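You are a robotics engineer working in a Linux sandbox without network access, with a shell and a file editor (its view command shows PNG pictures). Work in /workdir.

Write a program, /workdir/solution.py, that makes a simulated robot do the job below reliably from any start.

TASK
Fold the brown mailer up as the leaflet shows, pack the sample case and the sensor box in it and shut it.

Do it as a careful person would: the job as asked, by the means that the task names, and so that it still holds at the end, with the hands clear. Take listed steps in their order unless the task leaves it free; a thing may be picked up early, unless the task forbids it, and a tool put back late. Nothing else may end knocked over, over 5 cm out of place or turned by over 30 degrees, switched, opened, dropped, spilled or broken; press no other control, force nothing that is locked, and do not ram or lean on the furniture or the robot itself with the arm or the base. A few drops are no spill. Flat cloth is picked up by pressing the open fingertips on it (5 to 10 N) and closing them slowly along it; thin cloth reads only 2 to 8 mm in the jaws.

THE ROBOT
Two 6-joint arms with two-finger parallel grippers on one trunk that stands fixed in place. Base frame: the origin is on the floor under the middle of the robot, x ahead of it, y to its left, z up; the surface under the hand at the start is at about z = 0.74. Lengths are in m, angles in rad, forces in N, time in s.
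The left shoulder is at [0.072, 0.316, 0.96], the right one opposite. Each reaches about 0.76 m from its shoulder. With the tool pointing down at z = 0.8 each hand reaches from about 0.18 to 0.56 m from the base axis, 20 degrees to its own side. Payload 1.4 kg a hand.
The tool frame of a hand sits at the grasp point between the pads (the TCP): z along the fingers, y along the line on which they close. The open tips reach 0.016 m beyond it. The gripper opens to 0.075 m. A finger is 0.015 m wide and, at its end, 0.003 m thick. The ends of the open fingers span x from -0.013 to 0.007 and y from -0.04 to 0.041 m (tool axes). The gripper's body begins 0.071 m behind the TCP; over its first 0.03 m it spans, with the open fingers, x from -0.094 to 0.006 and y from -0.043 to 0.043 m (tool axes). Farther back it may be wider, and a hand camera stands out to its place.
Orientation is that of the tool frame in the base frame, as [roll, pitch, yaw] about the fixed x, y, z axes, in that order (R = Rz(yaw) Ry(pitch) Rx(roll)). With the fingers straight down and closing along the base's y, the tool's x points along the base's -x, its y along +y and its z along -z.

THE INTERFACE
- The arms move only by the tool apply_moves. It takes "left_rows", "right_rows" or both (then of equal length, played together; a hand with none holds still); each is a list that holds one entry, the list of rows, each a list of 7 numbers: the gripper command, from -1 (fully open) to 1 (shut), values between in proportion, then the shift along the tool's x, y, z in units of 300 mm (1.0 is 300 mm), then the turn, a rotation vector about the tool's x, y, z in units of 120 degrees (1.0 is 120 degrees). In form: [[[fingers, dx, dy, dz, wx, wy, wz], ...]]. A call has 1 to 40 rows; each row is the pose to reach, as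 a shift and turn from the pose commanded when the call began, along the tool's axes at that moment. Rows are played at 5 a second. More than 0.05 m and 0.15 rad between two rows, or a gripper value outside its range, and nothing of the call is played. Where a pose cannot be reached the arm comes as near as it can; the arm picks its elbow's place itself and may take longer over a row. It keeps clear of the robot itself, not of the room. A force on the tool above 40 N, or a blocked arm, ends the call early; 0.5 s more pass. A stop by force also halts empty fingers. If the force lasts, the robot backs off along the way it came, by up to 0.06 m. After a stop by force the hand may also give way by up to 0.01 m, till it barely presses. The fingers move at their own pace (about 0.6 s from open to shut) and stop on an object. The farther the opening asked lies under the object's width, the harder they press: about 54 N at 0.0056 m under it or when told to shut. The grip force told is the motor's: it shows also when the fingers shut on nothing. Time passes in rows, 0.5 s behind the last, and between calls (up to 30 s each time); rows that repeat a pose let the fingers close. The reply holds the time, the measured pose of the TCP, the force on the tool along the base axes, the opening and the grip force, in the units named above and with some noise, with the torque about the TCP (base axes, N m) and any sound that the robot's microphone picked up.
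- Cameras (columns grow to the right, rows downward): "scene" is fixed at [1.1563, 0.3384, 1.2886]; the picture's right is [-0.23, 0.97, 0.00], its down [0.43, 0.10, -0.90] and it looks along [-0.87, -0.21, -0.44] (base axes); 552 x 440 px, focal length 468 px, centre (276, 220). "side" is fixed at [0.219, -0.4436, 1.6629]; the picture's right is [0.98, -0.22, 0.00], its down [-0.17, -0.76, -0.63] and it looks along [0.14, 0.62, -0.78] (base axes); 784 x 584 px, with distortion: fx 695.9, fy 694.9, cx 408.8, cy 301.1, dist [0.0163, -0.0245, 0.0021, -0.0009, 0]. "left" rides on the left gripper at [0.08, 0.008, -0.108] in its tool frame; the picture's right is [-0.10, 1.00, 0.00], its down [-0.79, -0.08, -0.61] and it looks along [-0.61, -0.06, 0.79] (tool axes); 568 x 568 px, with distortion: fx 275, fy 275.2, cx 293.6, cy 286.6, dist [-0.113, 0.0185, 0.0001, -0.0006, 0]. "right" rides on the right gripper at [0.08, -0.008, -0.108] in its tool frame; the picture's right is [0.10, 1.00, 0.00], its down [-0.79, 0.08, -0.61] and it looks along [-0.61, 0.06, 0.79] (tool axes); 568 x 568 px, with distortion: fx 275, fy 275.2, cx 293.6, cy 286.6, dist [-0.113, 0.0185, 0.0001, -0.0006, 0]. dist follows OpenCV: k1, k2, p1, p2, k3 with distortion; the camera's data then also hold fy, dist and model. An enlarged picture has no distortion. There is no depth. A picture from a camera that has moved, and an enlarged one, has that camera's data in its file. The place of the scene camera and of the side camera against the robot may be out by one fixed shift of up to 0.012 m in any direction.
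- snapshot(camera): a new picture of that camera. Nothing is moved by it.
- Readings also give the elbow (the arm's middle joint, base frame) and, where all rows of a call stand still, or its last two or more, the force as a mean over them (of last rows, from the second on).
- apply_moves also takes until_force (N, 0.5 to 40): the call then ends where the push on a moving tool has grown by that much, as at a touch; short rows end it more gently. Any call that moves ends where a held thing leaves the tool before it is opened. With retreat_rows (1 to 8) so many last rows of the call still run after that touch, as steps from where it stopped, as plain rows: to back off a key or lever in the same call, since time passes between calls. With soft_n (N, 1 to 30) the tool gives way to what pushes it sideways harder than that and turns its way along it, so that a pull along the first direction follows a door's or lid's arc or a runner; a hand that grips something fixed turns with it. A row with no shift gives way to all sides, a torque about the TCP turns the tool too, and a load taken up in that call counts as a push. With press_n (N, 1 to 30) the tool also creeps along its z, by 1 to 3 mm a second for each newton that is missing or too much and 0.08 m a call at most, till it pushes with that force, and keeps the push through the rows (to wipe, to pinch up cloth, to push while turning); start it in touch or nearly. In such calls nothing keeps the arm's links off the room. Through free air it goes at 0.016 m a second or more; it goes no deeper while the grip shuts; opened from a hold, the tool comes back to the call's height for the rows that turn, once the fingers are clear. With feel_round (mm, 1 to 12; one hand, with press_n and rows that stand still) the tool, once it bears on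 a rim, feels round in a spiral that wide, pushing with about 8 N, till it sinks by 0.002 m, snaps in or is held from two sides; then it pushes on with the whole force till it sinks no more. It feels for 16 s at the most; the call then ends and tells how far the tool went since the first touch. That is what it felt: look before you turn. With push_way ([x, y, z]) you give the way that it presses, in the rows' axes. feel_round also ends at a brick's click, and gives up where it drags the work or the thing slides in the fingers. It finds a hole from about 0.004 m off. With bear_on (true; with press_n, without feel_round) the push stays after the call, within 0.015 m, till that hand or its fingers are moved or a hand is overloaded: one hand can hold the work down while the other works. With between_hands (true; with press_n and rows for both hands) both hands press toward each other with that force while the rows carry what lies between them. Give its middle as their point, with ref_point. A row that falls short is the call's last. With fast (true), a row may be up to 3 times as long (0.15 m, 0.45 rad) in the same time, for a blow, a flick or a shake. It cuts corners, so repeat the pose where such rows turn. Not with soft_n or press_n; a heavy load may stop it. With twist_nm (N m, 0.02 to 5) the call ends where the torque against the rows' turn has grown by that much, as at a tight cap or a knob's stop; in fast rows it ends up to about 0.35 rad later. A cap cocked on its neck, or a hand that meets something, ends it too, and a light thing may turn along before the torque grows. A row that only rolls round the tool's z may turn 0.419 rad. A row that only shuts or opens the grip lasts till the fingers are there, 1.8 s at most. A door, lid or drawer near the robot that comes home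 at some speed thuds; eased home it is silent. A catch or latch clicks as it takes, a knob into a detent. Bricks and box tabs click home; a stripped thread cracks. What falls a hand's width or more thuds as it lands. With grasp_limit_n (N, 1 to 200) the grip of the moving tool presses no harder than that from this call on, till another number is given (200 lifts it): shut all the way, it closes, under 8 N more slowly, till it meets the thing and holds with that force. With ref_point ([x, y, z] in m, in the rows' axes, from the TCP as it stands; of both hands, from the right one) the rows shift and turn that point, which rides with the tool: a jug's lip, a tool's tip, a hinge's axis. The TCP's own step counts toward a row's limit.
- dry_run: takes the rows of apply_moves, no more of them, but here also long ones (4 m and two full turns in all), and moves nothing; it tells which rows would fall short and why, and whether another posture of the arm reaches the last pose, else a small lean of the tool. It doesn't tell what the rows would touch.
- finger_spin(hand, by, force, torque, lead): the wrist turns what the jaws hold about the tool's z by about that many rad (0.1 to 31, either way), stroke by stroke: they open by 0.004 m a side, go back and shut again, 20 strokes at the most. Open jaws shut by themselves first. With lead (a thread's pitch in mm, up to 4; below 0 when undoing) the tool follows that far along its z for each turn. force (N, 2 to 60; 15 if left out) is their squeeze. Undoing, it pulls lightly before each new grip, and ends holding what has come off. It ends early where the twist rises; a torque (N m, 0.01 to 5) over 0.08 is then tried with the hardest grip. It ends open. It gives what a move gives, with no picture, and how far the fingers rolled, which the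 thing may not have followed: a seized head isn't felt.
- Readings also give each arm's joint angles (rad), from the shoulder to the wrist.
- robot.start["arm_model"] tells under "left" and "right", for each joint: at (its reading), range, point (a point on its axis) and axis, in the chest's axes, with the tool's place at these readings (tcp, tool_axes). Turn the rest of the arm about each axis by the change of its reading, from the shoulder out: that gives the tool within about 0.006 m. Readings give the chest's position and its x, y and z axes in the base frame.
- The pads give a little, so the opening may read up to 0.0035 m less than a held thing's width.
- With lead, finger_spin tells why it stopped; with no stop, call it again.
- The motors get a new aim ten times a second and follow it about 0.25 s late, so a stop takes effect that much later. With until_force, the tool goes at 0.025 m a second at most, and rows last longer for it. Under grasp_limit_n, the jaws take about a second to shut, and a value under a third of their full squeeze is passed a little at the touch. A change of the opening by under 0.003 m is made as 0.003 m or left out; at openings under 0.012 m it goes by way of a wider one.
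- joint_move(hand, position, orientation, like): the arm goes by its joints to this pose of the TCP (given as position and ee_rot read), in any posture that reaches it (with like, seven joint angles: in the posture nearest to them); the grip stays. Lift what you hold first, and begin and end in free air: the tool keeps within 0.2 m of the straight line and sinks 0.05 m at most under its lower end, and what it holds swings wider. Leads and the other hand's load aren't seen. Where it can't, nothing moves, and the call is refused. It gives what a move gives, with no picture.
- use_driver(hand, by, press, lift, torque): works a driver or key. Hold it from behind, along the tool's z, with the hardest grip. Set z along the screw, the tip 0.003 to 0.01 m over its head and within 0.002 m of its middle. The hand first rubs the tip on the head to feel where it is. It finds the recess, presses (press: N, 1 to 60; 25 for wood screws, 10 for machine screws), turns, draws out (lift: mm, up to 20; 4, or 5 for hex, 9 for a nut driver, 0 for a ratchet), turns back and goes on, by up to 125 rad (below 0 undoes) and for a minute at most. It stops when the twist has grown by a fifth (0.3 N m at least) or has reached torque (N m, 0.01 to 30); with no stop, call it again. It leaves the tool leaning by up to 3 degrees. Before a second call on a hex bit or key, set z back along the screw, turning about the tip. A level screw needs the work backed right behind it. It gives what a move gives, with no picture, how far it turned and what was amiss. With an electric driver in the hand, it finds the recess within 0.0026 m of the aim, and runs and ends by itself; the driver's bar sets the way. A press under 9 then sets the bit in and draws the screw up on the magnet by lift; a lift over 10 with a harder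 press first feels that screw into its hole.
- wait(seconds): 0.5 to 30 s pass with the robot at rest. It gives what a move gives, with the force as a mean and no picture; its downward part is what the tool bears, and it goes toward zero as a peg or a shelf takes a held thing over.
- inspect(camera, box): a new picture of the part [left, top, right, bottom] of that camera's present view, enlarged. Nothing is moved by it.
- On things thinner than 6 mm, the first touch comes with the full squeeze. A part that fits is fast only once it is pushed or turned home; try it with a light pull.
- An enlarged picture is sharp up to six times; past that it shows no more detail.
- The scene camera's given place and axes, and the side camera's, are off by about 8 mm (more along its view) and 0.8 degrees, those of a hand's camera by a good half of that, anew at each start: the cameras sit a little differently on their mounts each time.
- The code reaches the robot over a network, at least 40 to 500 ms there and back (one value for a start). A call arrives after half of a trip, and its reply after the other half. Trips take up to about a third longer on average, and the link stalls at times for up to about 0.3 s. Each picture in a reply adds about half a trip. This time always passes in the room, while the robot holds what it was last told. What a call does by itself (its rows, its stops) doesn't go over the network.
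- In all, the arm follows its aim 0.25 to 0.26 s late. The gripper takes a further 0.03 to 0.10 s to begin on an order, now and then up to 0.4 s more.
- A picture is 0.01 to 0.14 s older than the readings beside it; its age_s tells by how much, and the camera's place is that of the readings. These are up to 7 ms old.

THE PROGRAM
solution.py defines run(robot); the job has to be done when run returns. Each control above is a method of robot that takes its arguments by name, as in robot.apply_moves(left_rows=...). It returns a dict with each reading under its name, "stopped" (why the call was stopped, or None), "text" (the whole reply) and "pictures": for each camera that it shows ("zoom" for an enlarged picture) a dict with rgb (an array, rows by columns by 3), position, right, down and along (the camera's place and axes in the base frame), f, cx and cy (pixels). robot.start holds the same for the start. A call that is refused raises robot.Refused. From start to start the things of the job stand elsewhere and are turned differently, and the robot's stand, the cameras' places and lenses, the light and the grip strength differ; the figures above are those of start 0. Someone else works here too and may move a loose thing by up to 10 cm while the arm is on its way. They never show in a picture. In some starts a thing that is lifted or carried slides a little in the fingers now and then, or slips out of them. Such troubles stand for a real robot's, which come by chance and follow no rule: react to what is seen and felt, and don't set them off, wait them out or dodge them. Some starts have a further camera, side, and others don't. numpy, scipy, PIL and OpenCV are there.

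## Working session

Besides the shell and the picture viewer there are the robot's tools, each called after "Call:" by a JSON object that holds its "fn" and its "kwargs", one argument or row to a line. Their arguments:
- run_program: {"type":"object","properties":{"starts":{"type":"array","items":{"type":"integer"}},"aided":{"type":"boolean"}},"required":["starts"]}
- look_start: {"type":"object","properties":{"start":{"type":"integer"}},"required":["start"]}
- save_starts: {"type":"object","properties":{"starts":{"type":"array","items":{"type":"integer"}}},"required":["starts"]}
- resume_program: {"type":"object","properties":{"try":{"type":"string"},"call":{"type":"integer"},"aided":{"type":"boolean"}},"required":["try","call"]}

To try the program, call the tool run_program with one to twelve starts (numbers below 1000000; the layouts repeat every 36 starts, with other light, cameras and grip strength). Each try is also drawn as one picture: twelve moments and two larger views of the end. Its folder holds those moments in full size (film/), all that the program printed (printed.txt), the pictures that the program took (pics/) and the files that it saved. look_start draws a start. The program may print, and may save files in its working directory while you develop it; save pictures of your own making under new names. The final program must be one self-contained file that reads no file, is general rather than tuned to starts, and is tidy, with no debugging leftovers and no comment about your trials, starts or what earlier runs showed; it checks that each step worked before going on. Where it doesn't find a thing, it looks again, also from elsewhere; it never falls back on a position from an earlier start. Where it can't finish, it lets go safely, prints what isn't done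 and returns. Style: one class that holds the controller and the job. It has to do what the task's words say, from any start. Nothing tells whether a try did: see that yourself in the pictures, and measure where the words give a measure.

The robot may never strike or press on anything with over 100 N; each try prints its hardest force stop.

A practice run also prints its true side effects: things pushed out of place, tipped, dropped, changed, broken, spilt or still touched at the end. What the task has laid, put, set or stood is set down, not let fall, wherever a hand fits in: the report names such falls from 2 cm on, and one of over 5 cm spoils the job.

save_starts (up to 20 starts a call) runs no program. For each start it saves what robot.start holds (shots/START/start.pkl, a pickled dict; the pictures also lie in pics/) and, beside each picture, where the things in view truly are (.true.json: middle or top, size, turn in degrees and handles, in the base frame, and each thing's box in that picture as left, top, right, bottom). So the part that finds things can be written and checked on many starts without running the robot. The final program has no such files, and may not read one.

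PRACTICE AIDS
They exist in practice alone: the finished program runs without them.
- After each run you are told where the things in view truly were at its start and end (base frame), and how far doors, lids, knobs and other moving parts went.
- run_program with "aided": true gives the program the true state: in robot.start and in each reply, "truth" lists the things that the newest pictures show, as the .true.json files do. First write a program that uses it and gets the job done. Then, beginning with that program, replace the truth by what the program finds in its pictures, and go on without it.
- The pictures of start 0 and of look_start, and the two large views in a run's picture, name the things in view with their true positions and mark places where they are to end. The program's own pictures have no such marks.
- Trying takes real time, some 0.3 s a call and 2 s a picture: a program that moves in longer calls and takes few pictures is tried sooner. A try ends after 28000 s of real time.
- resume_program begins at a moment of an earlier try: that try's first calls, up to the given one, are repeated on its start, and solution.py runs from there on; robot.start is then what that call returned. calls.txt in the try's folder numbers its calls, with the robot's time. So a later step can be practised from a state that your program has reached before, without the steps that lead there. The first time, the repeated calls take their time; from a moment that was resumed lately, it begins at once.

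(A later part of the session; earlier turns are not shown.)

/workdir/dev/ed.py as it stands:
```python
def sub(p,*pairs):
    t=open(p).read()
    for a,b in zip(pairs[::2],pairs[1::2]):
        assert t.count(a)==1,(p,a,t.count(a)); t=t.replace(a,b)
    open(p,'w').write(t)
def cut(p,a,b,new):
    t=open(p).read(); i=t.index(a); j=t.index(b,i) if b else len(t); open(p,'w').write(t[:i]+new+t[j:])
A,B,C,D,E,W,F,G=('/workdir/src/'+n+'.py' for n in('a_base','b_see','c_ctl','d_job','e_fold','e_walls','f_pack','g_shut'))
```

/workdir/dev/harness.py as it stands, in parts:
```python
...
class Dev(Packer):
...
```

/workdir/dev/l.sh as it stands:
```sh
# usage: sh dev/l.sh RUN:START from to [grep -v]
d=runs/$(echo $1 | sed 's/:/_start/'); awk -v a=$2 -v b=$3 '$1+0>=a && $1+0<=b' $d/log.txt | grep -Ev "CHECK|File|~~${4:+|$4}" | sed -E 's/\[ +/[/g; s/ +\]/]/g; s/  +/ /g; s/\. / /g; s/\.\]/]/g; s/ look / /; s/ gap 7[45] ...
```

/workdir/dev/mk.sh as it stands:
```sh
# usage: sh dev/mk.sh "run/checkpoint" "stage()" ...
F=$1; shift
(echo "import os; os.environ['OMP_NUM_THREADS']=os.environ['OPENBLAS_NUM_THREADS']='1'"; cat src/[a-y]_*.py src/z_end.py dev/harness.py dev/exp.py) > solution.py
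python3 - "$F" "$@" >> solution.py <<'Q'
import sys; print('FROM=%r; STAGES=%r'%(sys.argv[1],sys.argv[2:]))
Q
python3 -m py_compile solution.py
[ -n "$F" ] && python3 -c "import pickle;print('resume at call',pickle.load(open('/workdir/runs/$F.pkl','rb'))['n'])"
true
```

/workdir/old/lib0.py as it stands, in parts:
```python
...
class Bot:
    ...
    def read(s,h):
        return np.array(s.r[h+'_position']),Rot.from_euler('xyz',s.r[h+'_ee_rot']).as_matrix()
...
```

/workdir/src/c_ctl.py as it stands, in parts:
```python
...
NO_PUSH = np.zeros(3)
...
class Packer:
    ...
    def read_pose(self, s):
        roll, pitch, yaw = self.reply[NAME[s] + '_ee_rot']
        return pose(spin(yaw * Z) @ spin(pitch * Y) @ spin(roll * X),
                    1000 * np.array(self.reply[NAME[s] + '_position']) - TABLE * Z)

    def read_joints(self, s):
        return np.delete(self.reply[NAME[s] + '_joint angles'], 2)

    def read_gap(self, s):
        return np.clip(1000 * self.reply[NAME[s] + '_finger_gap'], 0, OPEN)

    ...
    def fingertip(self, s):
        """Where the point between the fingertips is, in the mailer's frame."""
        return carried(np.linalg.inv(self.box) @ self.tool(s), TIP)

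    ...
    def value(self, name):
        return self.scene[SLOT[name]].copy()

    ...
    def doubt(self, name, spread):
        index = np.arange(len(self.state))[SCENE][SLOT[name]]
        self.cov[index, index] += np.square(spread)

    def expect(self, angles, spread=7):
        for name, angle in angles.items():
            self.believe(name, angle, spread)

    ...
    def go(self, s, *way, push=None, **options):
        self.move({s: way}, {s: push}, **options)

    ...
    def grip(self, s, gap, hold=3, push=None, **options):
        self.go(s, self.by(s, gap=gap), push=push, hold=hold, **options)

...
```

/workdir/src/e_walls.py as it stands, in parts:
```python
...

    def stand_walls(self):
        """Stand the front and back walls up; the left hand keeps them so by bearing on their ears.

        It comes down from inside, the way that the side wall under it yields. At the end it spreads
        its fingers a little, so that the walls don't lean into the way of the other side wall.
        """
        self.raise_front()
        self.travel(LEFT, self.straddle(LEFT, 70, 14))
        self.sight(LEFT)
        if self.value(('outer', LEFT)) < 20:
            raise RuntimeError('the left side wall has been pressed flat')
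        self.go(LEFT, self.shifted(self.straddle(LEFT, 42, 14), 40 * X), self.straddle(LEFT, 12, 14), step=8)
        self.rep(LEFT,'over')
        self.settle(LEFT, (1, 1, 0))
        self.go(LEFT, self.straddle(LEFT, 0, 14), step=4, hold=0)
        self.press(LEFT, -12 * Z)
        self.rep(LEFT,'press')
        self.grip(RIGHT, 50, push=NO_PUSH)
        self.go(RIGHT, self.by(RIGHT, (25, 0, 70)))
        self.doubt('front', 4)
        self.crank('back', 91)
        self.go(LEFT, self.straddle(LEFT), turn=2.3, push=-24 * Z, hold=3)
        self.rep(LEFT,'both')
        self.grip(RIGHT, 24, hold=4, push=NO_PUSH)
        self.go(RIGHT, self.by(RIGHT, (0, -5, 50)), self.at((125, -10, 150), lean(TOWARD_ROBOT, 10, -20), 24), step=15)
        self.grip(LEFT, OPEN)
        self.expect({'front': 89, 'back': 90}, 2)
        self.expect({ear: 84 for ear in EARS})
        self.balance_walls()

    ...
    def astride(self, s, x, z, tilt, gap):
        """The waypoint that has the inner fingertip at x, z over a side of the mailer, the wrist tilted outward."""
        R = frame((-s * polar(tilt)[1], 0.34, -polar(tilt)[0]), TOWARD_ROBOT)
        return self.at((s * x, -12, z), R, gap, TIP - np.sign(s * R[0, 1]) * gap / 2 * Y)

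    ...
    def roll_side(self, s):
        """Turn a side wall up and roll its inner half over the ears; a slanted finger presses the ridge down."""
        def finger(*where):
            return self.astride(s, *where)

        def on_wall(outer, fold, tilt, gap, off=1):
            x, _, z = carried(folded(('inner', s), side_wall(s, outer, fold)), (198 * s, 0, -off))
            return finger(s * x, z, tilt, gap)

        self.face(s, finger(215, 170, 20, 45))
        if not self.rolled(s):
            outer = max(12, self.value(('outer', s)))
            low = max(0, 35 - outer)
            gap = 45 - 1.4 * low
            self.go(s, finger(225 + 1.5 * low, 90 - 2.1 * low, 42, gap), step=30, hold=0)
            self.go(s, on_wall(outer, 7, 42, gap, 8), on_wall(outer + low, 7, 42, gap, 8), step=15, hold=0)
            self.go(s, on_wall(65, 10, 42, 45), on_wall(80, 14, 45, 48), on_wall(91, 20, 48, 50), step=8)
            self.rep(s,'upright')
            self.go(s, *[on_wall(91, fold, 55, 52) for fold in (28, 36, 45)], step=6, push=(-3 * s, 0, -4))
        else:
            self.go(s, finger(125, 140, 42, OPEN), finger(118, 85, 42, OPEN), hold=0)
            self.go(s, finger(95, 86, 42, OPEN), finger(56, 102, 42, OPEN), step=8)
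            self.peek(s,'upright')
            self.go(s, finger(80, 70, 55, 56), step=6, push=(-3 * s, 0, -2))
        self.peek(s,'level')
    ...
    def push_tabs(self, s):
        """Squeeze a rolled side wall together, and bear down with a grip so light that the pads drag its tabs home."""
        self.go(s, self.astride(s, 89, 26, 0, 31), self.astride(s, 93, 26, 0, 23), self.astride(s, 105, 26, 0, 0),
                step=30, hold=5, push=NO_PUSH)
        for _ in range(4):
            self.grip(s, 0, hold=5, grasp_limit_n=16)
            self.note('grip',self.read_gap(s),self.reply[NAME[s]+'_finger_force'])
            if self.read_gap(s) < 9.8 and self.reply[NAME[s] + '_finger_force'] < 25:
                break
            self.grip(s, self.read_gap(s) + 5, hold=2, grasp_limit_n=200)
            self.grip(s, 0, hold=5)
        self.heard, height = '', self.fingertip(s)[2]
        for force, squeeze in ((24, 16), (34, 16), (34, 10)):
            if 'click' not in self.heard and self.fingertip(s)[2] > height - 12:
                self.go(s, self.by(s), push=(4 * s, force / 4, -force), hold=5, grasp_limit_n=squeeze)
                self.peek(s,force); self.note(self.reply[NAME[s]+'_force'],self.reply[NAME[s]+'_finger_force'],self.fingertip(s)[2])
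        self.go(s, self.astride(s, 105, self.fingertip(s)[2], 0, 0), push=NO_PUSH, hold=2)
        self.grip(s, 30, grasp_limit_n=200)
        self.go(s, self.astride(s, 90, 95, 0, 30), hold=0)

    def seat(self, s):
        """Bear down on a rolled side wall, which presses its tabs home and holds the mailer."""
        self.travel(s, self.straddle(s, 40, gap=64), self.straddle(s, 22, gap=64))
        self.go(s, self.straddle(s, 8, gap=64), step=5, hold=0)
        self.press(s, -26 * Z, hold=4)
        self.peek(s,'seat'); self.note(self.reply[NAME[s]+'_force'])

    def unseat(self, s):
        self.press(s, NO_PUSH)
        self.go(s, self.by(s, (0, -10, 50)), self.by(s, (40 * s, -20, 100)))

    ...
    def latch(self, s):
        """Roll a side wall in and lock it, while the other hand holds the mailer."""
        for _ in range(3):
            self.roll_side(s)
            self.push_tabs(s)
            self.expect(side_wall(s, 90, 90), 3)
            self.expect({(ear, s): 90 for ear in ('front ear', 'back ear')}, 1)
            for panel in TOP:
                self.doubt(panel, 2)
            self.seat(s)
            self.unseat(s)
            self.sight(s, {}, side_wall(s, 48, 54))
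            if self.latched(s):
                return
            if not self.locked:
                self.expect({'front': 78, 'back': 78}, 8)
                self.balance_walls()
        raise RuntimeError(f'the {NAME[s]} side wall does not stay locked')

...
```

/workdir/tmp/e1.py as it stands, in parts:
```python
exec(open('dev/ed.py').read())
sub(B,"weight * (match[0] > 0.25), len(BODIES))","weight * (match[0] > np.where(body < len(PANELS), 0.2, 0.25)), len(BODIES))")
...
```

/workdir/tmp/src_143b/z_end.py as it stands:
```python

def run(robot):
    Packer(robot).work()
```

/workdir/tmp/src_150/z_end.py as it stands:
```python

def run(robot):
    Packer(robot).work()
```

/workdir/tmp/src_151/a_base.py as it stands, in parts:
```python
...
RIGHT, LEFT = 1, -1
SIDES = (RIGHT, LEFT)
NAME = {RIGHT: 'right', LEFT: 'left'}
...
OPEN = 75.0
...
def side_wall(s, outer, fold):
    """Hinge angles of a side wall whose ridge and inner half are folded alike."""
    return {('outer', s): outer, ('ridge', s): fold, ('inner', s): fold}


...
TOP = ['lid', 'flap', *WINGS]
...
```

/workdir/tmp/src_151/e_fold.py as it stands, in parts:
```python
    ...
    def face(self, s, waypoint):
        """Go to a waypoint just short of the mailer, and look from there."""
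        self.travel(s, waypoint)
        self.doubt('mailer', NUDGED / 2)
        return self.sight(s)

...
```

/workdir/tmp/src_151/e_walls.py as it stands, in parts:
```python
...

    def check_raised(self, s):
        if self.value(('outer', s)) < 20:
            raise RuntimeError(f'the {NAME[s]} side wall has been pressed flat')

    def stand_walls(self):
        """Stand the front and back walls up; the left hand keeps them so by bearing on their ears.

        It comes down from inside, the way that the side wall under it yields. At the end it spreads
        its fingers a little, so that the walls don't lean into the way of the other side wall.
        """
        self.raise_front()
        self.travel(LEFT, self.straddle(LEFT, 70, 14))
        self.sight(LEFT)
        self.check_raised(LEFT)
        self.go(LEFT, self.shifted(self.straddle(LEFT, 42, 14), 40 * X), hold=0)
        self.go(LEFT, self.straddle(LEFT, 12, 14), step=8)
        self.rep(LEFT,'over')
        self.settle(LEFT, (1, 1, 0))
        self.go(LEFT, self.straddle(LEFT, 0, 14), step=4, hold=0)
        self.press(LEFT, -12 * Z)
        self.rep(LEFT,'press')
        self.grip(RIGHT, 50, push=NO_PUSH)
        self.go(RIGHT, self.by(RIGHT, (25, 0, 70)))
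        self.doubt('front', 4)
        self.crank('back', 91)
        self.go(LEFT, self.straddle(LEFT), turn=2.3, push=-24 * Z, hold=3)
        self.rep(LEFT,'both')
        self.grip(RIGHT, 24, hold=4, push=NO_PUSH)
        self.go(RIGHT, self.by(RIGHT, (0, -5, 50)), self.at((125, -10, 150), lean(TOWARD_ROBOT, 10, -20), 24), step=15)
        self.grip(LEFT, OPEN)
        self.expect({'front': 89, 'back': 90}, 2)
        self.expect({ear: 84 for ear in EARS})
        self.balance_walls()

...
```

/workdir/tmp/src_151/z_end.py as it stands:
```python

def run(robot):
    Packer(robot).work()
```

```bash
cd /workdir && python3 - <<'Q'
exec(open('dev/ed.py').read())
sub(W,
"""        self.face(s, finger(215, 170, 20, 45))
""","""        self.face(s, finger(215, 170, 20, 45))
        self.check_raised(s)
""",
"""            outer = max(12, self.value(('outer', s)))
            low = max(0, 35 - outer)
            gap = 45 - 1.4 * low
            self.go(s, finger(225 + 1.5 * low, 90 - 2.1 * low, 42, gap), step=30, hold=0)
            self.go(s, on_wall(outer, 7, 42, gap, 8), on_wall(outer + low, 7, 42, gap, 8), step=15, hold=0)
""","""            outer = self.value(('outer', s))
            low = max(0, 35 - outer)
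            self.go(s, finger(225 + 1.5 * low, 90 - 2 * low, 42, 45 - low), step=30, hold=0)
            self.go(s, *[on_wall(outer + up, 7, 42, 45 - low, 8) for up in (0, low)], step=15, hold=0)
""",
"""        if self.value(('outer', LEFT)) < 20:
            raise RuntimeError('the left side wall has been pressed flat')
""","""        self.check_raised(LEFT)
""",
"""    def stand_walls(self):
""","""    def check_raised(self, s):
        if self.value(('outer', s)) < 20:
            raise RuntimeError(f'the {NAME[s]} side wall has been pressed flat')

    def stand_walls(self):
""",
'''that the pads drag its tabs home."""
''','''that the pads drag its tabs home.

        Tells whether what the fingers held was as thick as the rolled wall.
        """
''',
"""        self.heard, height = '', self.fingertip(s)[2]
""","""        self.heard, height, caught = '', self.fingertip(s)[2], 7.8 < self.read_gap(s) < 10.5
""",
"            if 'click' not in self.heard and","            if caught and 'click' not in self.heard and",
"""        self.grip(s, 30, grasp_limit_n=200)
        self.go(s, self.astride(s, 90, 95, 0, 30), hold=0)
""","""        self.grip(s, min(self.read_gap(s) + 21, OPEN), grasp_limit_n=200)
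        self.go(s, self.astride(s, 90, 95, 0, self.gap[s]), hold=0)
        return caught
""",
"""            self.push_tabs(s)
            self.expect(side_wall(s, 90, 90), 3)
            self.expect({(ear, s): 90 for ear in ('front ear', 'back ear')}, 1)
            for panel in TOP:
                self.doubt(panel, 2)
            self.seat(s)
            self.unseat(s)
""","""            if self.push_tabs(s):
                self.expect(side_wall(s, 90, 90), 3)
                self.expect({(ear, s): 90 for ear in ('front ear', 'back ear')}, 1)
                self.seat(s)
            else:
                self.expect(side_wall(s, 45, 20))
            self.unseat(s)
            for panel in TOP:
                self.doubt(panel, 2)
""")
Q
grep -n "def side_wall" -A5 src/*.py; grep -n "^TOP" src/*.py; sh dev/mk.sh "160_start125/latch249" "fold_tray()"
```

```text
src/a_base.py:271:def side_wall(s, outer, fold):
src/a_base.py-272-    """Hinge angles of a side wall whose ridge and inner half are folded alike."""
src/a_base.py-273-    return {('outer', s): outer, ('ridge', s): fold, ('inner', s): fold}
src/a_base.py-274-
src/a_base.py-275-
src/a_base.py-276-def hinged(name, angle):
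src/a_base.py:324:TOP = ['lid', 'flap', *WINGS]
resume at call 249
```

Call:
{"fn": "resume_program", "kwargs": {
  "try": "160_start125",
  "call": 249,
  "aided": true
}}

```text
start 125: the program ran to its end; ended at 564 s after 37 calls; force stops 0; side effects: none; picture: runs/167_start125/film.png
truly, at the start (base frame, m): brown mailer middle [0.388, 0.045, 0.741], turned -79.0 degrees; sample case middle [0.531, 0.441, 0.749], turned 135.0 degrees; brown mailer inside top [0.392, 0.046, 0.743], turned -79.0 degrees; sensor box middle [0.612, -0.17, 0.75], turned -129.0 degrees; brown mailer left wall top middle [0.355, 0.219, 0.741], turned to 0.0 degrees (shut 90.0, open 0.0); brown mailer left inner wall middle [0.348, 0.253, 0.741], turned to 0.0 degrees (shut 90.0, open 0.0); brown mailer left outer wall middle [0.362, 0.183, 0.741], turned to 0.0 degrees (shut 90.0, open 0.0); brown mailer left front ear middle [0.267, 0.159, 0.741], turned to -0.0 degrees (shut 90.0, open 0.0); brown mailer left back ear middle [0.459, 0.196, 0.741], turned to 0.0 degrees (shut 90.0, open 0.0); brown mailer front wall middle [0.292, 0.026, 0.741], turned to 0.0 degrees (shut 90.0, open 0.0); brown mailer back wall middle [0.486, 0.064, 0.741], turned to -0.0 degrees (shut 90.0, open 0.0); brown mailer left lid wing middle [0.559, 0.202, 0.741], turned to 0.0 degrees (shut 90.0, open 0.0); brown mailer lid middle [0.581, 0.082, 0.741], turned to -0.0 degrees (shut 90.0, open 0.0); brown mailer right inner wall middle [0.429, -0.163, 0.741], turned to 0.0 degrees (shut 90.0, open 0.0); brown mailer right outer wall middle [0.415, -0.093, 0.741], turned to 0.0 degrees (shut 90.0, open 0.0); brown mailer right front ear middle [0.318, -0.106, 0.741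], turned to -0.0 degrees (shut 90.0, open 0.0)
truly, at the end (base frame, m): brown mailer middle [0.385, -0.011, 0.741], turned -89.0 degrees; sample case middle [0.531, 0.441, 0.749], turned 135.0 degrees; brown mailer inside top [0.389, -0.011, 0.743], turned -89.0 degrees; sensor box middle [0.455, -0.385, 0.75], turned -121.0 degrees; brown mailer right lid wing middle [0.456, -0.131, 0.873], turned to 0.0 degrees (shut 90.0, open 0.0); brown mailer left lid wing middle [0.45, 0.112, 0.873], turned to 0.0 degrees (shut 90.0, open 0.0); brown mailer right wall top middle [0.387, -0.116, 0.806], turned to 94.1 degrees (shut 90.0, open 0.0); brown mailer left wall top middle [0.382, 0.094, 0.806], turned to 93.2 degrees (shut 90.0, open 0.0); brown mailer right front ear middle [0.35, -0.117, 0.773], turned to 89.6 degrees (shut 90.0, open 0.0); brown mailer right outer wall middle [0.387, -0.119, 0.774], turned to 89.6 degrees (shut 90.0, open 0.0); brown mailer right inner wall middle [0.387, -0.112, 0.774], turned to 85.3 degrees (shut 90.0, open 0.0); brown mailer left front ear middle [0.345, 0.093, 0.773], turned to 89.6 degrees (shut 90.0, open 0.0); brown mailer left outer wall middle [0.382, 0.098, 0.774], turned to 89.6 degrees (shut 90.0, open 0.0); brown mailer left inner wall middle [0.382, 0.09, 0.774], turned to 86.2 degrees (shut 90.0, open 0.0); brown mailer right back ear middle [0.424, -0.115, 0.773], turned to 89.6 degrees (shut 90.0, open 0.0); brown mailer lid middle [0.453, -0.009, 0.871], turned to -0.0 degrees (shut 90.0, open 0.0)
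truly, parts that move: brown mailer left wall top turns from 90 (shut) to 0 (open) degrees: 0 at the start, 0 to 99.6 on the way, 93.2 at the end; brown mailer left inner wall turns from 90 (shut) to 0 (open) degrees: 0 at the start, 0 to 110 on the way, 86.2 at the end; brown mailer left outer wall turns from 90 (shut) to 0 (open) degrees: 0 at the start, 0 to 110.6 on the way, 89.6 at the end; brown mailer left front ear turns from 90 (shut) to 0 (open) degrees: -0 at the start, -0 to 130.7 on the way, 89.6 at the end; brown mailer left back ear turns from 90 (shut) to 0 (open) degrees: 0 at the start, 0 to 122.6 on the way, 89.6 at the end; brown mailer front wall turns from 90 (shut) to 0 (open) degrees: 0 at the start, -0.1 to 92 on the way, 89.3 at the end; brown mailer back wall turns from 90 (shut) to 0 (open) degrees: -0 at the start, -0.1 to 92 on the way, 89.2 at the end; brown mailer left lid wing turns from 90 (shut) to 0 (open) degrees: 0 at the start, 0 to 0 on the way, 0 at the end
```

```bash
cd /workdir; W=150 sh dev/l.sh 167:125 249 300 "TIGHT|^[0-9]+ \[" | head -20; ls runs/160_start218/*.pkl | tr '\n' ' '; sh dev/mk.sh "160_start218/stand_walls236" "latch(RIGHT)" "fold_tray()"
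```

```text
249 == fold_tray()
249 == fold_tray
253 seat r err [-4.2 -9.9 -3.6] gap 63.9 rr:95 ri:86 lbe:84 lo:26 lr:4
256 == latch -1
257 ANEW left [-19.3 -9.3 6.5]
259 l 0.75 d[-1.3 2.8 0.3] box[385.3 -10.3 -88] e[0.3 -0.3 0] front=88(0.8) rr=94(0.6) ri=86(0.9) rw=0(0.7) lfe=80(0.7) lo=26(0.7)
262 upright l err [-8.8 -2.2 -5] gap 50.4 lfe:90 lo:90 lr:17 li:18
264 level l err [0.8 -3.8 -2.4] gap 50.8 lfe:90 lo:90 lr:72 li:19
267 ridge l err [0.9 -4.7 -4.6] gap 51.7 lfe:90 lo:90 lr:100 li:22
269 past l err [10.6 -1.5 -2] gap 36.1 lfe:90 lo:90 lr:99 li:30
270 deep l err [5.7 -2.9 -2.9] gap 39.2 lfe:90 lo:90 lr:98 li:53
272 grip 8.9 17.9
273 > heard: click, click
274 24 l err [-2.3 -1.1 -14.1] gap 9.3 lfe:90 lo:90 lr:81 li:99
281 seat l err [-1 -3.8 -3.8] gap 63.9 lfe:90 lo:90 lr:94 li:86
284 l 0.75 d[0.4 -0.9 0.4] box[386.4 -9.9 -87.8] e[1.4 1.1 1.2] lfe=90(-) lo=90(1.0) lr=90!93(0.3) li=90(-)
runs/160_start218/clear_away56.pkl runs/160_start218/crease103.pkl runs/160_start218/crease122.pkl runs/160_start218/crease133.pkl runs/160_start218/crease176.pkl runs/160_start218/crease195.pkl runs/160_start218/crease73.pkl runs/160_start218/crease_blank135.pkl runs/160_start218/crease_flap395.pkl runs/160_start218/fold_tray333.pkl runs/160_start218/fold_wings405.pkl runs/160_start218/latch262.pkl runs/160_start218/latch331.pkl runs/160_start218/lower_lid416.pkl runs/160_start218/mishap281.pkl runs/160_start218/pack385.pkl runs/160_start218/stand_walls236.pkl runs/160_start218/survey34.pkl runs/160_start218/tuck440.pkl runs/160_start218/work.pkl resume at call 236
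```

Call:
{"fn": "resume_program", "kwargs": {
  "try": "160_start218",
  "call": 236,
  "aided": true
}}

```text
start 218: the program ran to its end; ended at 678 s after 63 calls; force stops 0; side effects: none; picture: runs/168_start218/film.png
truly, at the start (base frame, m): brown mailer middle [0.328, 0.041, 0.741], turned -80.0 degrees; sample case middle [0.575, 0.309, 0.749], turned 44.0 degrees; brown mailer inside top [0.332, 0.042, 0.743], turned -80.0 degrees; sensor box middle [0.513, -0.152, 0.75], turned -106.0 degrees; brown mailer right inner wall middle [0.366, -0.167, 0.741], turned to 0.0 degrees (shut 90.0, open 0.0); brown mailer left inner wall middle [0.29, 0.25, 0.741], turned to 0.0 degrees (shut 90.0, open 0.0); brown mailer right wall top middle [0.36, -0.133, 0.741], turned to 0.0 degrees (shut 90.0, open 0.0); brown mailer left wall top middle [0.296, 0.215, 0.741], turned to 0.0 degrees (shut 90.0, open 0.0); brown mailer right front ear middle [0.256, -0.109, 0.741], turned to -0.0 degrees (shut 90.0, open 0.0); brown mailer right outer wall middle [0.353, -0.097, 0.741], turned to 0.0 degrees (shut 90.0, open 0.0); brown mailer left outer wall middle [0.302, 0.18, 0.741], turned to 0.0 degrees (shut 90.0, open 0.0); brown mailer left front ear middle [0.207, 0.156, 0.741], turned to -0.0 degrees (shut 90.0, open 0.0); brown mailer left back ear middle [0.4, 0.192, 0.741], turned to 0.0 degrees (shut 90.0, open 0.0); brown mailer right back ear middle [0.448, -0.074, 0.741], turned to 0.0 degrees (shut 90.0, open 0.0)
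truly, at the end (base frame, m): brown mailer middle [0.37, -0.01, 0.741], turned -92.0 degrees; sample case middle [0.454, 0.389, 0.749], turned 30.0 degrees; brown mailer inside top [0.374, -0.01, 0.743], turned -92.0 degrees; sensor box middle [0.461, -0.391, 0.75], turned -120.0 degrees; brown mailer left lid wing middle [0.441, 0.109, 0.873], turned to -0.8 degrees (shut 90.0, open 0.0); brown mailer right lid wing middle [0.435, -0.133, 0.873], turned to 0.0 degrees (shut 90.0, open 0.0); brown mailer left wall top middle [0.373, 0.095, 0.806], turned to 93.0 degrees (shut 90.0, open 0.0); brown mailer right wall top middle [0.367, -0.115, 0.806], turned to 93.6 degrees (shut 90.0, open 0.0); brown mailer left outer wall middle [0.373, 0.098, 0.774], turned to 89.6 degrees (shut 90.0, open 0.0); brown mailer left inner wall middle [0.373, 0.091, 0.774], turned to 86.4 degrees (shut 90.0, open 0.0); brown mailer right outer wall middle [0.367, -0.119, 0.774], turned to 89.6 degrees (shut 90.0, open 0.0); brown mailer left front ear middle [0.336, 0.096, 0.773], turned to 89.6 degrees (shut 90.0, open 0.0); brown mailer right inner wall middle [0.367, -0.112, 0.774], turned to 85.8 degrees (shut 90.0, open 0.0); brown mailer right front ear middle [0.33, -0.114, 0.773], turned to 89.6 degrees (shut 90.0, open 0.0); brown mailer left back ear middle [0.41, 0.094, 0.773], turned to 89.6 degrees (shut 90.0, open 0.0); brown mailer lid middle [0.438, -0.012, 0.871], turned to 0.3 degrees (shut 90.0, open 0.0)
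truly, parts that move: brown mailer right inner wall turns from 90 (shut) to 0 (open) degrees: 0 at the start, 0 to 103.8 on the way, 85.8 at the end; brown mailer left inner wall turns from 90 (shut) to 0 (open) degrees: 0 at the start, 0 to 111 on the way, 86.4 at the end; brown mailer right wall top turns from 90 (shut) to 0 (open) degrees: 0 at the start, 0 to 99.3 on the way, 93.6 at the end; brown mailer left wall top turns from 90 (shut) to 0 (open) degrees: 0 at the start, 0 to 99.3 on the way, 93 at the end; brown mailer right front ear turns from 90 (shut) to 0 (open) degrees: -0 at the start, -0 to 132.6 on the way, 89.6 at the end; brown mailer right outer wall turns from 90 (shut) to 0 (open) degrees: 0 at the start, 0 to 109.5 on the way, 89.6 at the end; brown mailer left outer wall turns from 90 (shut) to 0 (open) degrees: 0 at the start, 0 to 110.3 on the way, 89.6 at the end; brown mailer left front ear turns from 90 (shut) to 0 (open) degrees: -0 at the start, -0 to 132 on the way, 89.6 at the end
```

```bash
cd /workdir; grep -E "stopped|EASED|ANEW|upright|grip |click" runs/168_start218/log.txt | cut -c1-130; tail -3 runs/151_start254/calls.txt; cat > dev/exp.py <<'Q'
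def _fresh(s):
    s.reply=s.robot.start
    s.sent={h:s.read_pose(h) for h in SIDES}; s.motors={h:s.read_joints(h) for h in SIDES}; s.gap={h:s.read_gap(h) for h in SIDES}
    s.push=dict.fromkeys(SIDES,NO_PUSH); s.trim={h:np.zeros(3) for h in SIDES}; s.adrift=set(SIDES); s.locked=set()
Dev.fresh=_fresh
Q
ls runs/160_start254/*.pkl | tr '\n' ' '; sh dev/mk.sh "160_start254/$(basename $(ls runs/160_start254/stand_walls*.pkl) .pkl)" "fresh()" "let_go()" "find_mailer()" "attempt('fold',b.fold_tray,3)"
```

```text
241 upright r err [ 9.  -3.  -5.6] gap 50.9 rfe:90 rbe:90 ro:90 rr:20 ri:21 lo:37 lr:2
251 grip 9.0 19.7
252    > heard: click, click
275 upright l err [-10.5  -3.1  -6.4] gap 50.7 lbe:90 lo:90 lr:16 li:21
285 grip 9.0 19.7
286    > heard: click, click
361 800.9 s apply_moves
362 818.2 s apply_moves
363 819.3 s apply_moves
runs/160_start254/clear_away57.pkl runs/160_start254/crease104.pkl runs/160_start254/crease123.pkl runs/160_start254/crease134.pkl runs/160_start254/crease177.pkl runs/160_start254/crease196.pkl runs/160_start254/crease74.pkl runs/160_start254/crease_blank136.pkl runs/160_start254/crease_flap356.pkl runs/160_start254/fold_tray296.pkl runs/160_start254/fold_wings366.pkl runs/160_start254/latch263.pkl runs/160_start254/latch294.pkl runs/160_start254/lower_lid377.pkl runs/160_start254/pack346.pkl runs/160_start254/stand_walls237.pkl runs/160_start254/survey35.pkl runs/160_start254/tuck400.pkl runs/160_start254/work.pkl resume at call 237
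```

Call:
{"fn": "resume_program", "kwargs": {
  "try": "151_start254",
  "call": 363,
  "aided": true
}}

```text
start 254: the program ran to its end; ended at 1020 s after 78 calls; force stops 1, the hardest at 40 N; side effects: none; picture: runs/169_start254/film.png
truly, at the start (base frame, m): brown mailer middle [0.328, 0.041, 0.741], turned -80.0 degrees; sample case middle [0.575, 0.309, 0.749], turned 44.0 degrees; brown mailer inside top [0.332, 0.042, 0.743], turned -80.0 degrees; sensor box middle [0.513, -0.152, 0.75], turned -106.0 degrees; brown mailer left inner wall middle [0.29, 0.25, 0.741], turned to 0.0 degrees (shut 90.0, open 0.0); brown mailer right inner wall middle [0.366, -0.167, 0.741], turned to 0.0 degrees (shut 90.0, open 0.0); brown mailer left wall top middle [0.296, 0.215, 0.741], turned to 0.0 degrees (shut 90.0, open 0.0); brown mailer right wall top middle [0.36, -0.133, 0.741], turned to 0.0 degrees (shut 90.0, open 0.0); brown mailer left outer wall middle [0.302, 0.18, 0.741], turned to 0.0 degrees (shut 90.0, open 0.0); brown mailer right front ear middle [0.256, -0.109, 0.741], turned to -0.0 degrees (shut 90.0, open 0.0); brown mailer left front ear middle [0.207, 0.156, 0.741], turned to -0.0 degrees (shut 90.0, open 0.0); brown mailer right outer wall middle [0.353, -0.097, 0.741], turned to 0.0 degrees (shut 90.0, open 0.0); brown mailer left back ear middle [0.4, 0.192, 0.741], turned to 0.0 degrees (shut 90.0, open 0.0)
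truly, at the end (base frame, m): brown mailer middle [0.339, -0.019, 0.756], turned -90.0 degrees; sample case middle [0.454, 0.39, 0.749], turned 29.0 degrees; brown mailer inside top [0.343, -0.019, 0.756], turned -90.0 degrees; sensor box middle [0.456, -0.396, 0.75], turned -120.0 degrees; brown mailer right wall top middle [0.349, -0.169, 0.809], turned to 31.0 degrees (shut 90.0, open 0.0); brown mailer right inner wall middle [0.354, -0.143, 0.83], turned to 63.2 degrees (shut 90.0, open 0.0); brown mailer left inner wall middle [0.348, 0.186, 0.79], turned to 10.8 degrees (shut 90.0, open 0.0); brown mailer right outer wall middle [0.343, -0.148, 0.781], turned to 51.3 degrees (shut 90.0, open 0.0); brown mailer right front ear middle [0.286, -0.132, 0.811], turned to 73.5 degrees (shut 90.0, open 0.0); brown mailer left wall top middle [0.344, 0.155, 0.774], turned to 3.2 degrees (shut 90.0, open 0.0); brown mailer right back ear middle [0.434, -0.137, 0.769], turned to 65.2 degrees (shut 90.0, open 0.0); brown mailer left front ear middle [0.287, 0.098, 0.81], turned to 66.6 degrees (shut 90.0, open 0.0); brown mailer left outer wall middle [0.342, 0.121, 0.764], turned to 15.3 degrees (shut 90.0, open 0.0); brown mailer left back ear middle [0.436, 0.099, 0.768], turned to 62.9 degrees (shut 90.0, open 0.0); brown mailer right lid wing middle [0.534, -0.142, 0.742], turned to -0.2 degrees (shut 90.0, open 0.0); brown mailer left lid wing middle [0.536, 0.101, 0.742], turned to -0.0 degrees (shut 90.0, open 0.0)
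truly, parts that move: brown mailer left inner wall turns from 90 (shut) to 0 (open) degrees: 0 at the start, 0 to 30.1 on the way, 10.8 at the end; brown mailer right inner wall turns from 90 (shut) to 0 (open) degrees: 0 at the start, 0 to 109.8 on the way, 63.2 at the end; brown mailer left wall top turns from 90 (shut) to 0 (open) degrees: 0 at the start, 0 to 17.1 on the way, 3.2 at the end; brown mailer right wall top turns from 90 (shut) to 0 (open) degrees: 0 at the start, 0 to 98 on the way, 31 at the end; brown mailer left outer wall turns from 90 (shut) to 0 (open) degrees: 0 at the start, 0 to 108.8 on the way, 15.3 at the end; brown mailer right front ear turns from 90 (shut) to 0 (open) degrees: -0 at the start, -0 to 131.5 on the way, 73.5 at the end; brown mailer left front ear turns from 90 (shut) to 0 (open) degrees: -0 at the start, -0 to 131.1 on the way, 66.6 at the end; brown mailer right outer wall turns from 90 (shut) to 0 (open) degrees: 0 at the start, 0 to 109.4 on the way, 51.3 at the end
Trying again to fold: the back wall does not stay up.
Trying again to fold: the blank is out of reach.
(f'{name}{s.n}'); return r
                            ~~~~~~~~~~~~~~~~~~~~^^^^^^^^^^
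  File "solution.py", line 2055, in fold_tray
    self.level()
    ~~~~~~~~~~^^
  File "solution.py", line 1833, in level
    raise RuntimeError('the blank is out of reach')
RuntimeError: the blank is out of reach
```

```bash
cd /workdir && cp tmp/final_151.py solution.py; W=190 sh dev/l.sh 169:254 0 400 "TIGHT" | head -36
```

```text
237 == fresh()
237 == let_go()
238 ANEW right [-0.3 -0.9 0.8]
240 ANEW left [1.5 -2.9 2.1]
241 == find_mailer()
259 r 0.90 d[1.3 1.7 0.2] box[346.5 -13.3 -87.6] e[-11.5 1.7 0.4] front=53(0.7) back=34(0.7) rfe=75(0.9) rbe=64(-) rr=38!34(0.9) ri=59(1.0) lfe=65(-) lbe=58!63(0.9) lo=15(-) lr=6!3(-) li=6!1
259 l 0.84 d[-0.8 -1.6 0.2] box[347.4 -13.5 -87.8] e[-10.6 1.5 0.2] rfe=72(-) rr=37!34(0.6) ri=58!62(1.0) lfe=69(0.8) lr=8!3(-) li=6!11(0.8) TILT35
259 l 0.86 d[-0.5 -0.9 0.3] box[347.5 -13.6 -87.8] e[-10.5 1.4 0.2] ro=50(0.5) rr=37!34(-) ri=59!62(0.9) lr=8!3(-) li=6!11(-) TILT35
259 == attempt('fold',b.fold_tray,3)
259 == fold_tray
259 choose 11.6
262 level l err [-1.4 -3.7 -0.7] gap 0.0 box[345 -16 -88] ri:62 lbe:63 lr:3 li:11
262 [-46.5 -3.8 3.5]
264 r 0.83 d[-1.4 3 0.1] box[344.2 -15.4 -87.6] e[-0.8 0.6 0.4] rr=35(1.0) lr=8!3(-)
266 pinch r err [-0.5 -1.9 -3] gap 2.0 rbe:74 ri:62 lbe:63 lr:3
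267 top r err [5.4 22.2 29.2] gap 3.1 box[336 -20 -91] back:38 rbe:92 ro:60 rr:14 ri:82 lbe:63 lr:3
273 r 0.75 d[-3.2 20.8 0] box[338 -17 -90.6] e[1 4 -0.6] front=50(0.5) back=10(-) rr=25(0.7) ri=65(0.9) lfe=70!67(1.0) lo=12!15(-) lr=8!3(-) li=6!11(-)
273 MISHAP the back wall does not stay up ['f', 'fold_tray', 'level', 'crease_wall']
295 l 0.93 d[-0 -0.9 0.1] box[339.2 -17.5 -90.6] e[0.2 1.5 -0.6] front=48!53(1.0) rbe=61!65(1.0) rr=41!31(-) ri=56!63(1.0) lfe=70!67(-) lo=16(-) lr=8!3(-) li=6!11(-) TILT12
295 r 0.94 d[-0 1.4 -0] box[337.5 -17.7 -90.5] e[-1.5 1.3 -0.5] front=47!53(-) rr=34(1.0) ri=64(1.0) lfe=70!67(-) lbe=60!63(0.9) lr=7!3(-) li=5!11(1.0) TILT13
295 l 0.88 d[0.2 -1 0.2] box[338.4 -17.3 -90.5] e[-0.6 1.7 -0.5] front=52(-) back=13(-) lr=6!3(-) li=4!11(0.9) TILT12
295 == fold_tray
295 MISHAP the blank is out of reach ['f', 'fold_tray', 'level']
315 l 0.93 d[-0.2 -0.7 0.2] box[339.1 -18 -90.5] e[0.1 1 -0.5] front=48!53(1.0) ro=53(0.8) rr=29(-) lfe=70!67(-) lr=6!3(-) li=4!11(-) TILT12
315 r 0.93 d[0.1 1 -0] box[337.5 -18.1 -90.4] e[-1.5 0.9 -0.4] front=48!53(-) ri=69!63(1.0) lfe=71!67(-) lr=6!3(-) li=4!11(1.0) TILT12
315 l 0.91 d[0.3 -1.1 0.1] box[338.5 -17.6 -90.5] e[-0.5 1.4 -0.5] front=52(-) rr=28!31(-) ri=69!63(1.0) lfe=70!67(-) lo=18(0.6) li=3!11(1.0) TILT12
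315 == fold_tray
315 MISHAP the blank is out of reach ['f', 'fold_tray', 'level']
315 Traceback (most recent call last):
 b.note('==',st); eval('b.'+st); b.save(''.join(c for c in st if c.isalnum() or c in '-_')[:40])
 return act()
 s.note('==',name,*a); r=getattr(Packer,name)(s,*a,**k); s.save(f'{name}{s.n}'); return r
 self.level()
 raise RuntimeError('the blank is out of reach')
RuntimeError: the blank is out of reach
```

View /workdir/runs/169_start254/film.png

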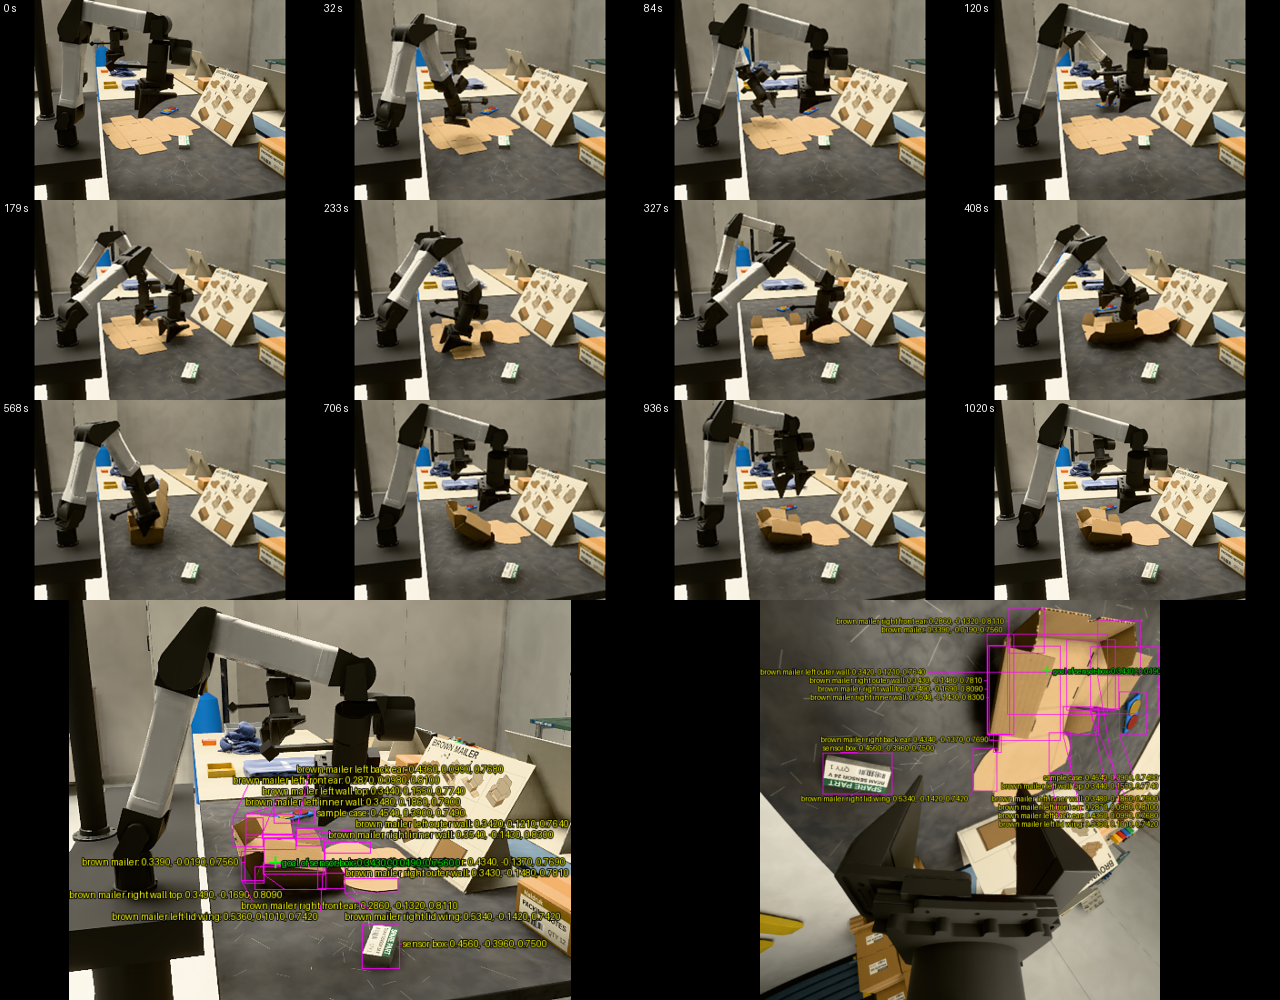

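```bash
cd /workdir && cat dev/final.sh && sh dev/final.sh && wc -l solution.py && awk 'length>120' solution.py | wc -l && python3 -m pyflakes solution.py 2>&1 | head; grep -n "spy\|note(\|truth\|checkpoint" solution.py | head; diff tmp/final_151.py solution.py | head -300
```

```text
python3 - <<'Q'
import glob,re
parts=[''.join(l for l in open(f) if not re.match(r'\s*self\.(note|rep|peek|tell|mishap)\b',l)).strip('\n') for f in sorted(glob.glob('/workdir/src/[a-z]_*.py'))]
text=parts[0]
for p in parts[1:]: text+=('\n\n' if p.startswith(' ') else '\n\n\n')+p
open('/workdir/solution.py','w').write(text+'\n')
Q
python3 -m py_compile solution.py && wc -l solution.py
2348 solution.py
2348 solution.py
0
python3.13: No module named pyflakes
856c856
<             there = all(np.linalg.norm(self.lag(s)) < 18 for s in SIDES) and not self.adrift
---
>             there = all(np.linalg.norm(self.lag(s)) < 18 for s in SIDES) and 'gave way' not in str(mishap)
900c900
<                 stopped, self.adrift = 'it gave way', set(SIDES)
---
>                 stopped = 'it gave way'
902c902
<                 wanted, self.sent = self.sent, {s: self.read_pose(s) for s in SIDES}
---
>                 wanted, self.sent, self.adrift = self.sent, {s: self.read_pose(s) for s in SIDES}, set(SIDES)
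974c974
<         if s in self.adrift or np.linalg.norm(self.lag(s)) > 18:
---
>         if s in self.adrift or np.linalg.norm(self.lag(s)) > 12:
978c978
<         """After a pose that it could not reach, tell the robot outright where the hand belongs."""
---
>         """After a stop or a pose that it could not reach, tell the robot outright where the hand belongs."""
983c983,984
<                                                orientation=list(map(float, angles)))
---
>                                                orientation=list(map(float, angles)),
>                                                like=list(map(float, self.reply[NAME[s] + '_joint angles'])))
1804c1805
<         hold = self.holder(LEFT, [pinch(75), pinch(91, 88)], line=-98)
---
>         hold = self.holder(LEFT, [pinch(75), pinch(91, 88)], line=-98 if self.value('front') < 35 else 0)
1875,1876c1876
<         self.go(LEFT, self.shifted(self.straddle(LEFT, 42, 14), 40 * X), hold=0)
<         self.go(LEFT, self.straddle(LEFT, 12, 14), step=8)
---
>         self.go(LEFT, self.shifted(self.straddle(LEFT, 42, 14), 40 * X), self.straddle(LEFT, 12, 14), step=8)
1893c1893
<         """Check the walls that the left hand keeps up, and roll it toward one that leans out."""
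---
>         """Check the walls that the left hand keeps up; where one leans out, narrow the fingers and roll toward it."""
1895c1895
<         for tried in range(3):
---
>         for least in (85, 83, 0):
1900c1900
<             if not 70 < min(front, back) < 85 or abs(back - front) < 3 or tried == 2:
---
>             if not 70 < min(front, back) < least:
1902,1903c1902,1903
<             roll += np.clip((back - front) / 3.5, -3, 3)
<             self.go(LEFT, self.straddle(LEFT, 0, roll, OPEN), turn=2.3, hold=3)
---
>             roll += np.clip((back - front) / 4, -2.5, 2.5)
>             self.go(LEFT, self.straddle(LEFT, 0, roll, 71), turn=2.3, hold=3)
1929,1930c1929,1932
<             self.go(s, finger(225, 90, 42, 45), step=30, hold=0)
<             self.go(s, on_wall(max(35, self.value(('outer', s))), 7, 42, 45, 8), step=15, hold=0)
---
>             outer = self.value(('outer', s))
>             low = max(0, 35 - outer)
>             self.go(s, finger(225 + 1.5 * low, 90 - 2 * low, 42, 45 - low), step=30, hold=0)
>             self.go(s, *[on_wall(outer + up, 7, 42, 45 - low, 8) for up in (0, low)], step=15, hold=0)
1943c1945,1948
<         """Squeeze a rolled side wall together, and bear down with a grip so light that the pads drag its tabs home."""
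---
>         """Squeeze a rolled side wall together, and bear down with a grip so light that the pads drag its tabs home.
> 
>         Tells whether what the fingers held was as thick as the rolled wall.
>         """
1952c1957
<         self.heard, height = '', self.fingertip(s)[2]
---
>         self.heard, height, caught = '', self.fingertip(s)[2], 7.8 < self.read_gap(s) < 10.5
1954c1959
<             if 'click' not in self.heard and self.fingertip(s)[2] > height - 12:
---
>             if caught and 'click' not in self.heard and self.fingertip(s)[2] > height - 12:
1957,1958c1962,1964
<         self.grip(s, 30, grasp_limit_n=200)
<         self.go(s, self.astride(s, 90, 95, 0, 30), hold=0)
---
>         self.grip(s, min(self.read_gap(s) + 21, OPEN), grasp_limit_n=200)
>         self.go(s, self.astride(s, 90, 95, 0, self.gap[s]), hold=0)
>         return caught
1982,1984c1988,1994
<             self.push_tabs(s)
<             self.expect(side_wall(s, 90, 90), 3)
<             self.expect({(ear, s): 90 for ear in ('front ear', 'back ear')}, 1)
---
>             if self.push_tabs(s):
>                 self.expect(side_wall(s, 90, 90), 3)
>                 self.expect({(ear, s): 90 for ear in ('front ear', 'back ear')}, 1)
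>                 self.seat(s)
>             else:
>                 self.expect(side_wall(s, 45, 20))
>             self.unseat(s)
1987,1988d1996
<             self.seat(s)
<             self.unseat(s)
1991a2000,2002
>             if not self.locked:
>                 self.expect({'front': 78, 'back': 78}, 8)
>                 self.balance_walls()
2323c2334
<                  ('crease the blank', self.crease_blank, 6), ('fold the mailer up', self.fold_tray, 4),
---
>                  ('crease the blank', self.crease_blank, 6), ('fold the mailer up', self.fold_tray, 6),
```

```bash
cd /workdir && python3 - <<'Q'
import ast,re
src=open('solution.py').read()
t=ast.parse(src)
names=[]
for n in ast.walk(t):
    if isinstance(n,ast.FunctionDef): names.append(n.name)
for n in t.body:
    if isinstance(n,ast.Assign):
        for tg in n.targets:
            for m in ast.walk(tg):
                if isinstance(m,ast.Name): names.append(m.id)
    if isinstance(n,(ast.Import,ast.ImportFrom)):
        for a in n.names: names.append((a.asname or a.name).split('.')[0])
for nm in set(names):
    if len(re.findall(r'\b'+re.escape(nm)+r'\b',src))<2: print('unused',nm)
attrs=set(re.findall(r'self\.(\w+)',src))
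for a in attrs:
    if len(re.findall(r'self\.'+a+r'\b',src))<2 and ('def '+a) not in src: print('once',a)
print([n.name for n in t.body if isinstance(n,ast.ClassDef)])
Q
cp solution.py tmp/cand_170.py; grep -n "open(\|pickle\|imwrite" solution.py | head
```

```text
unused __init__
unused run
['Packer']
```

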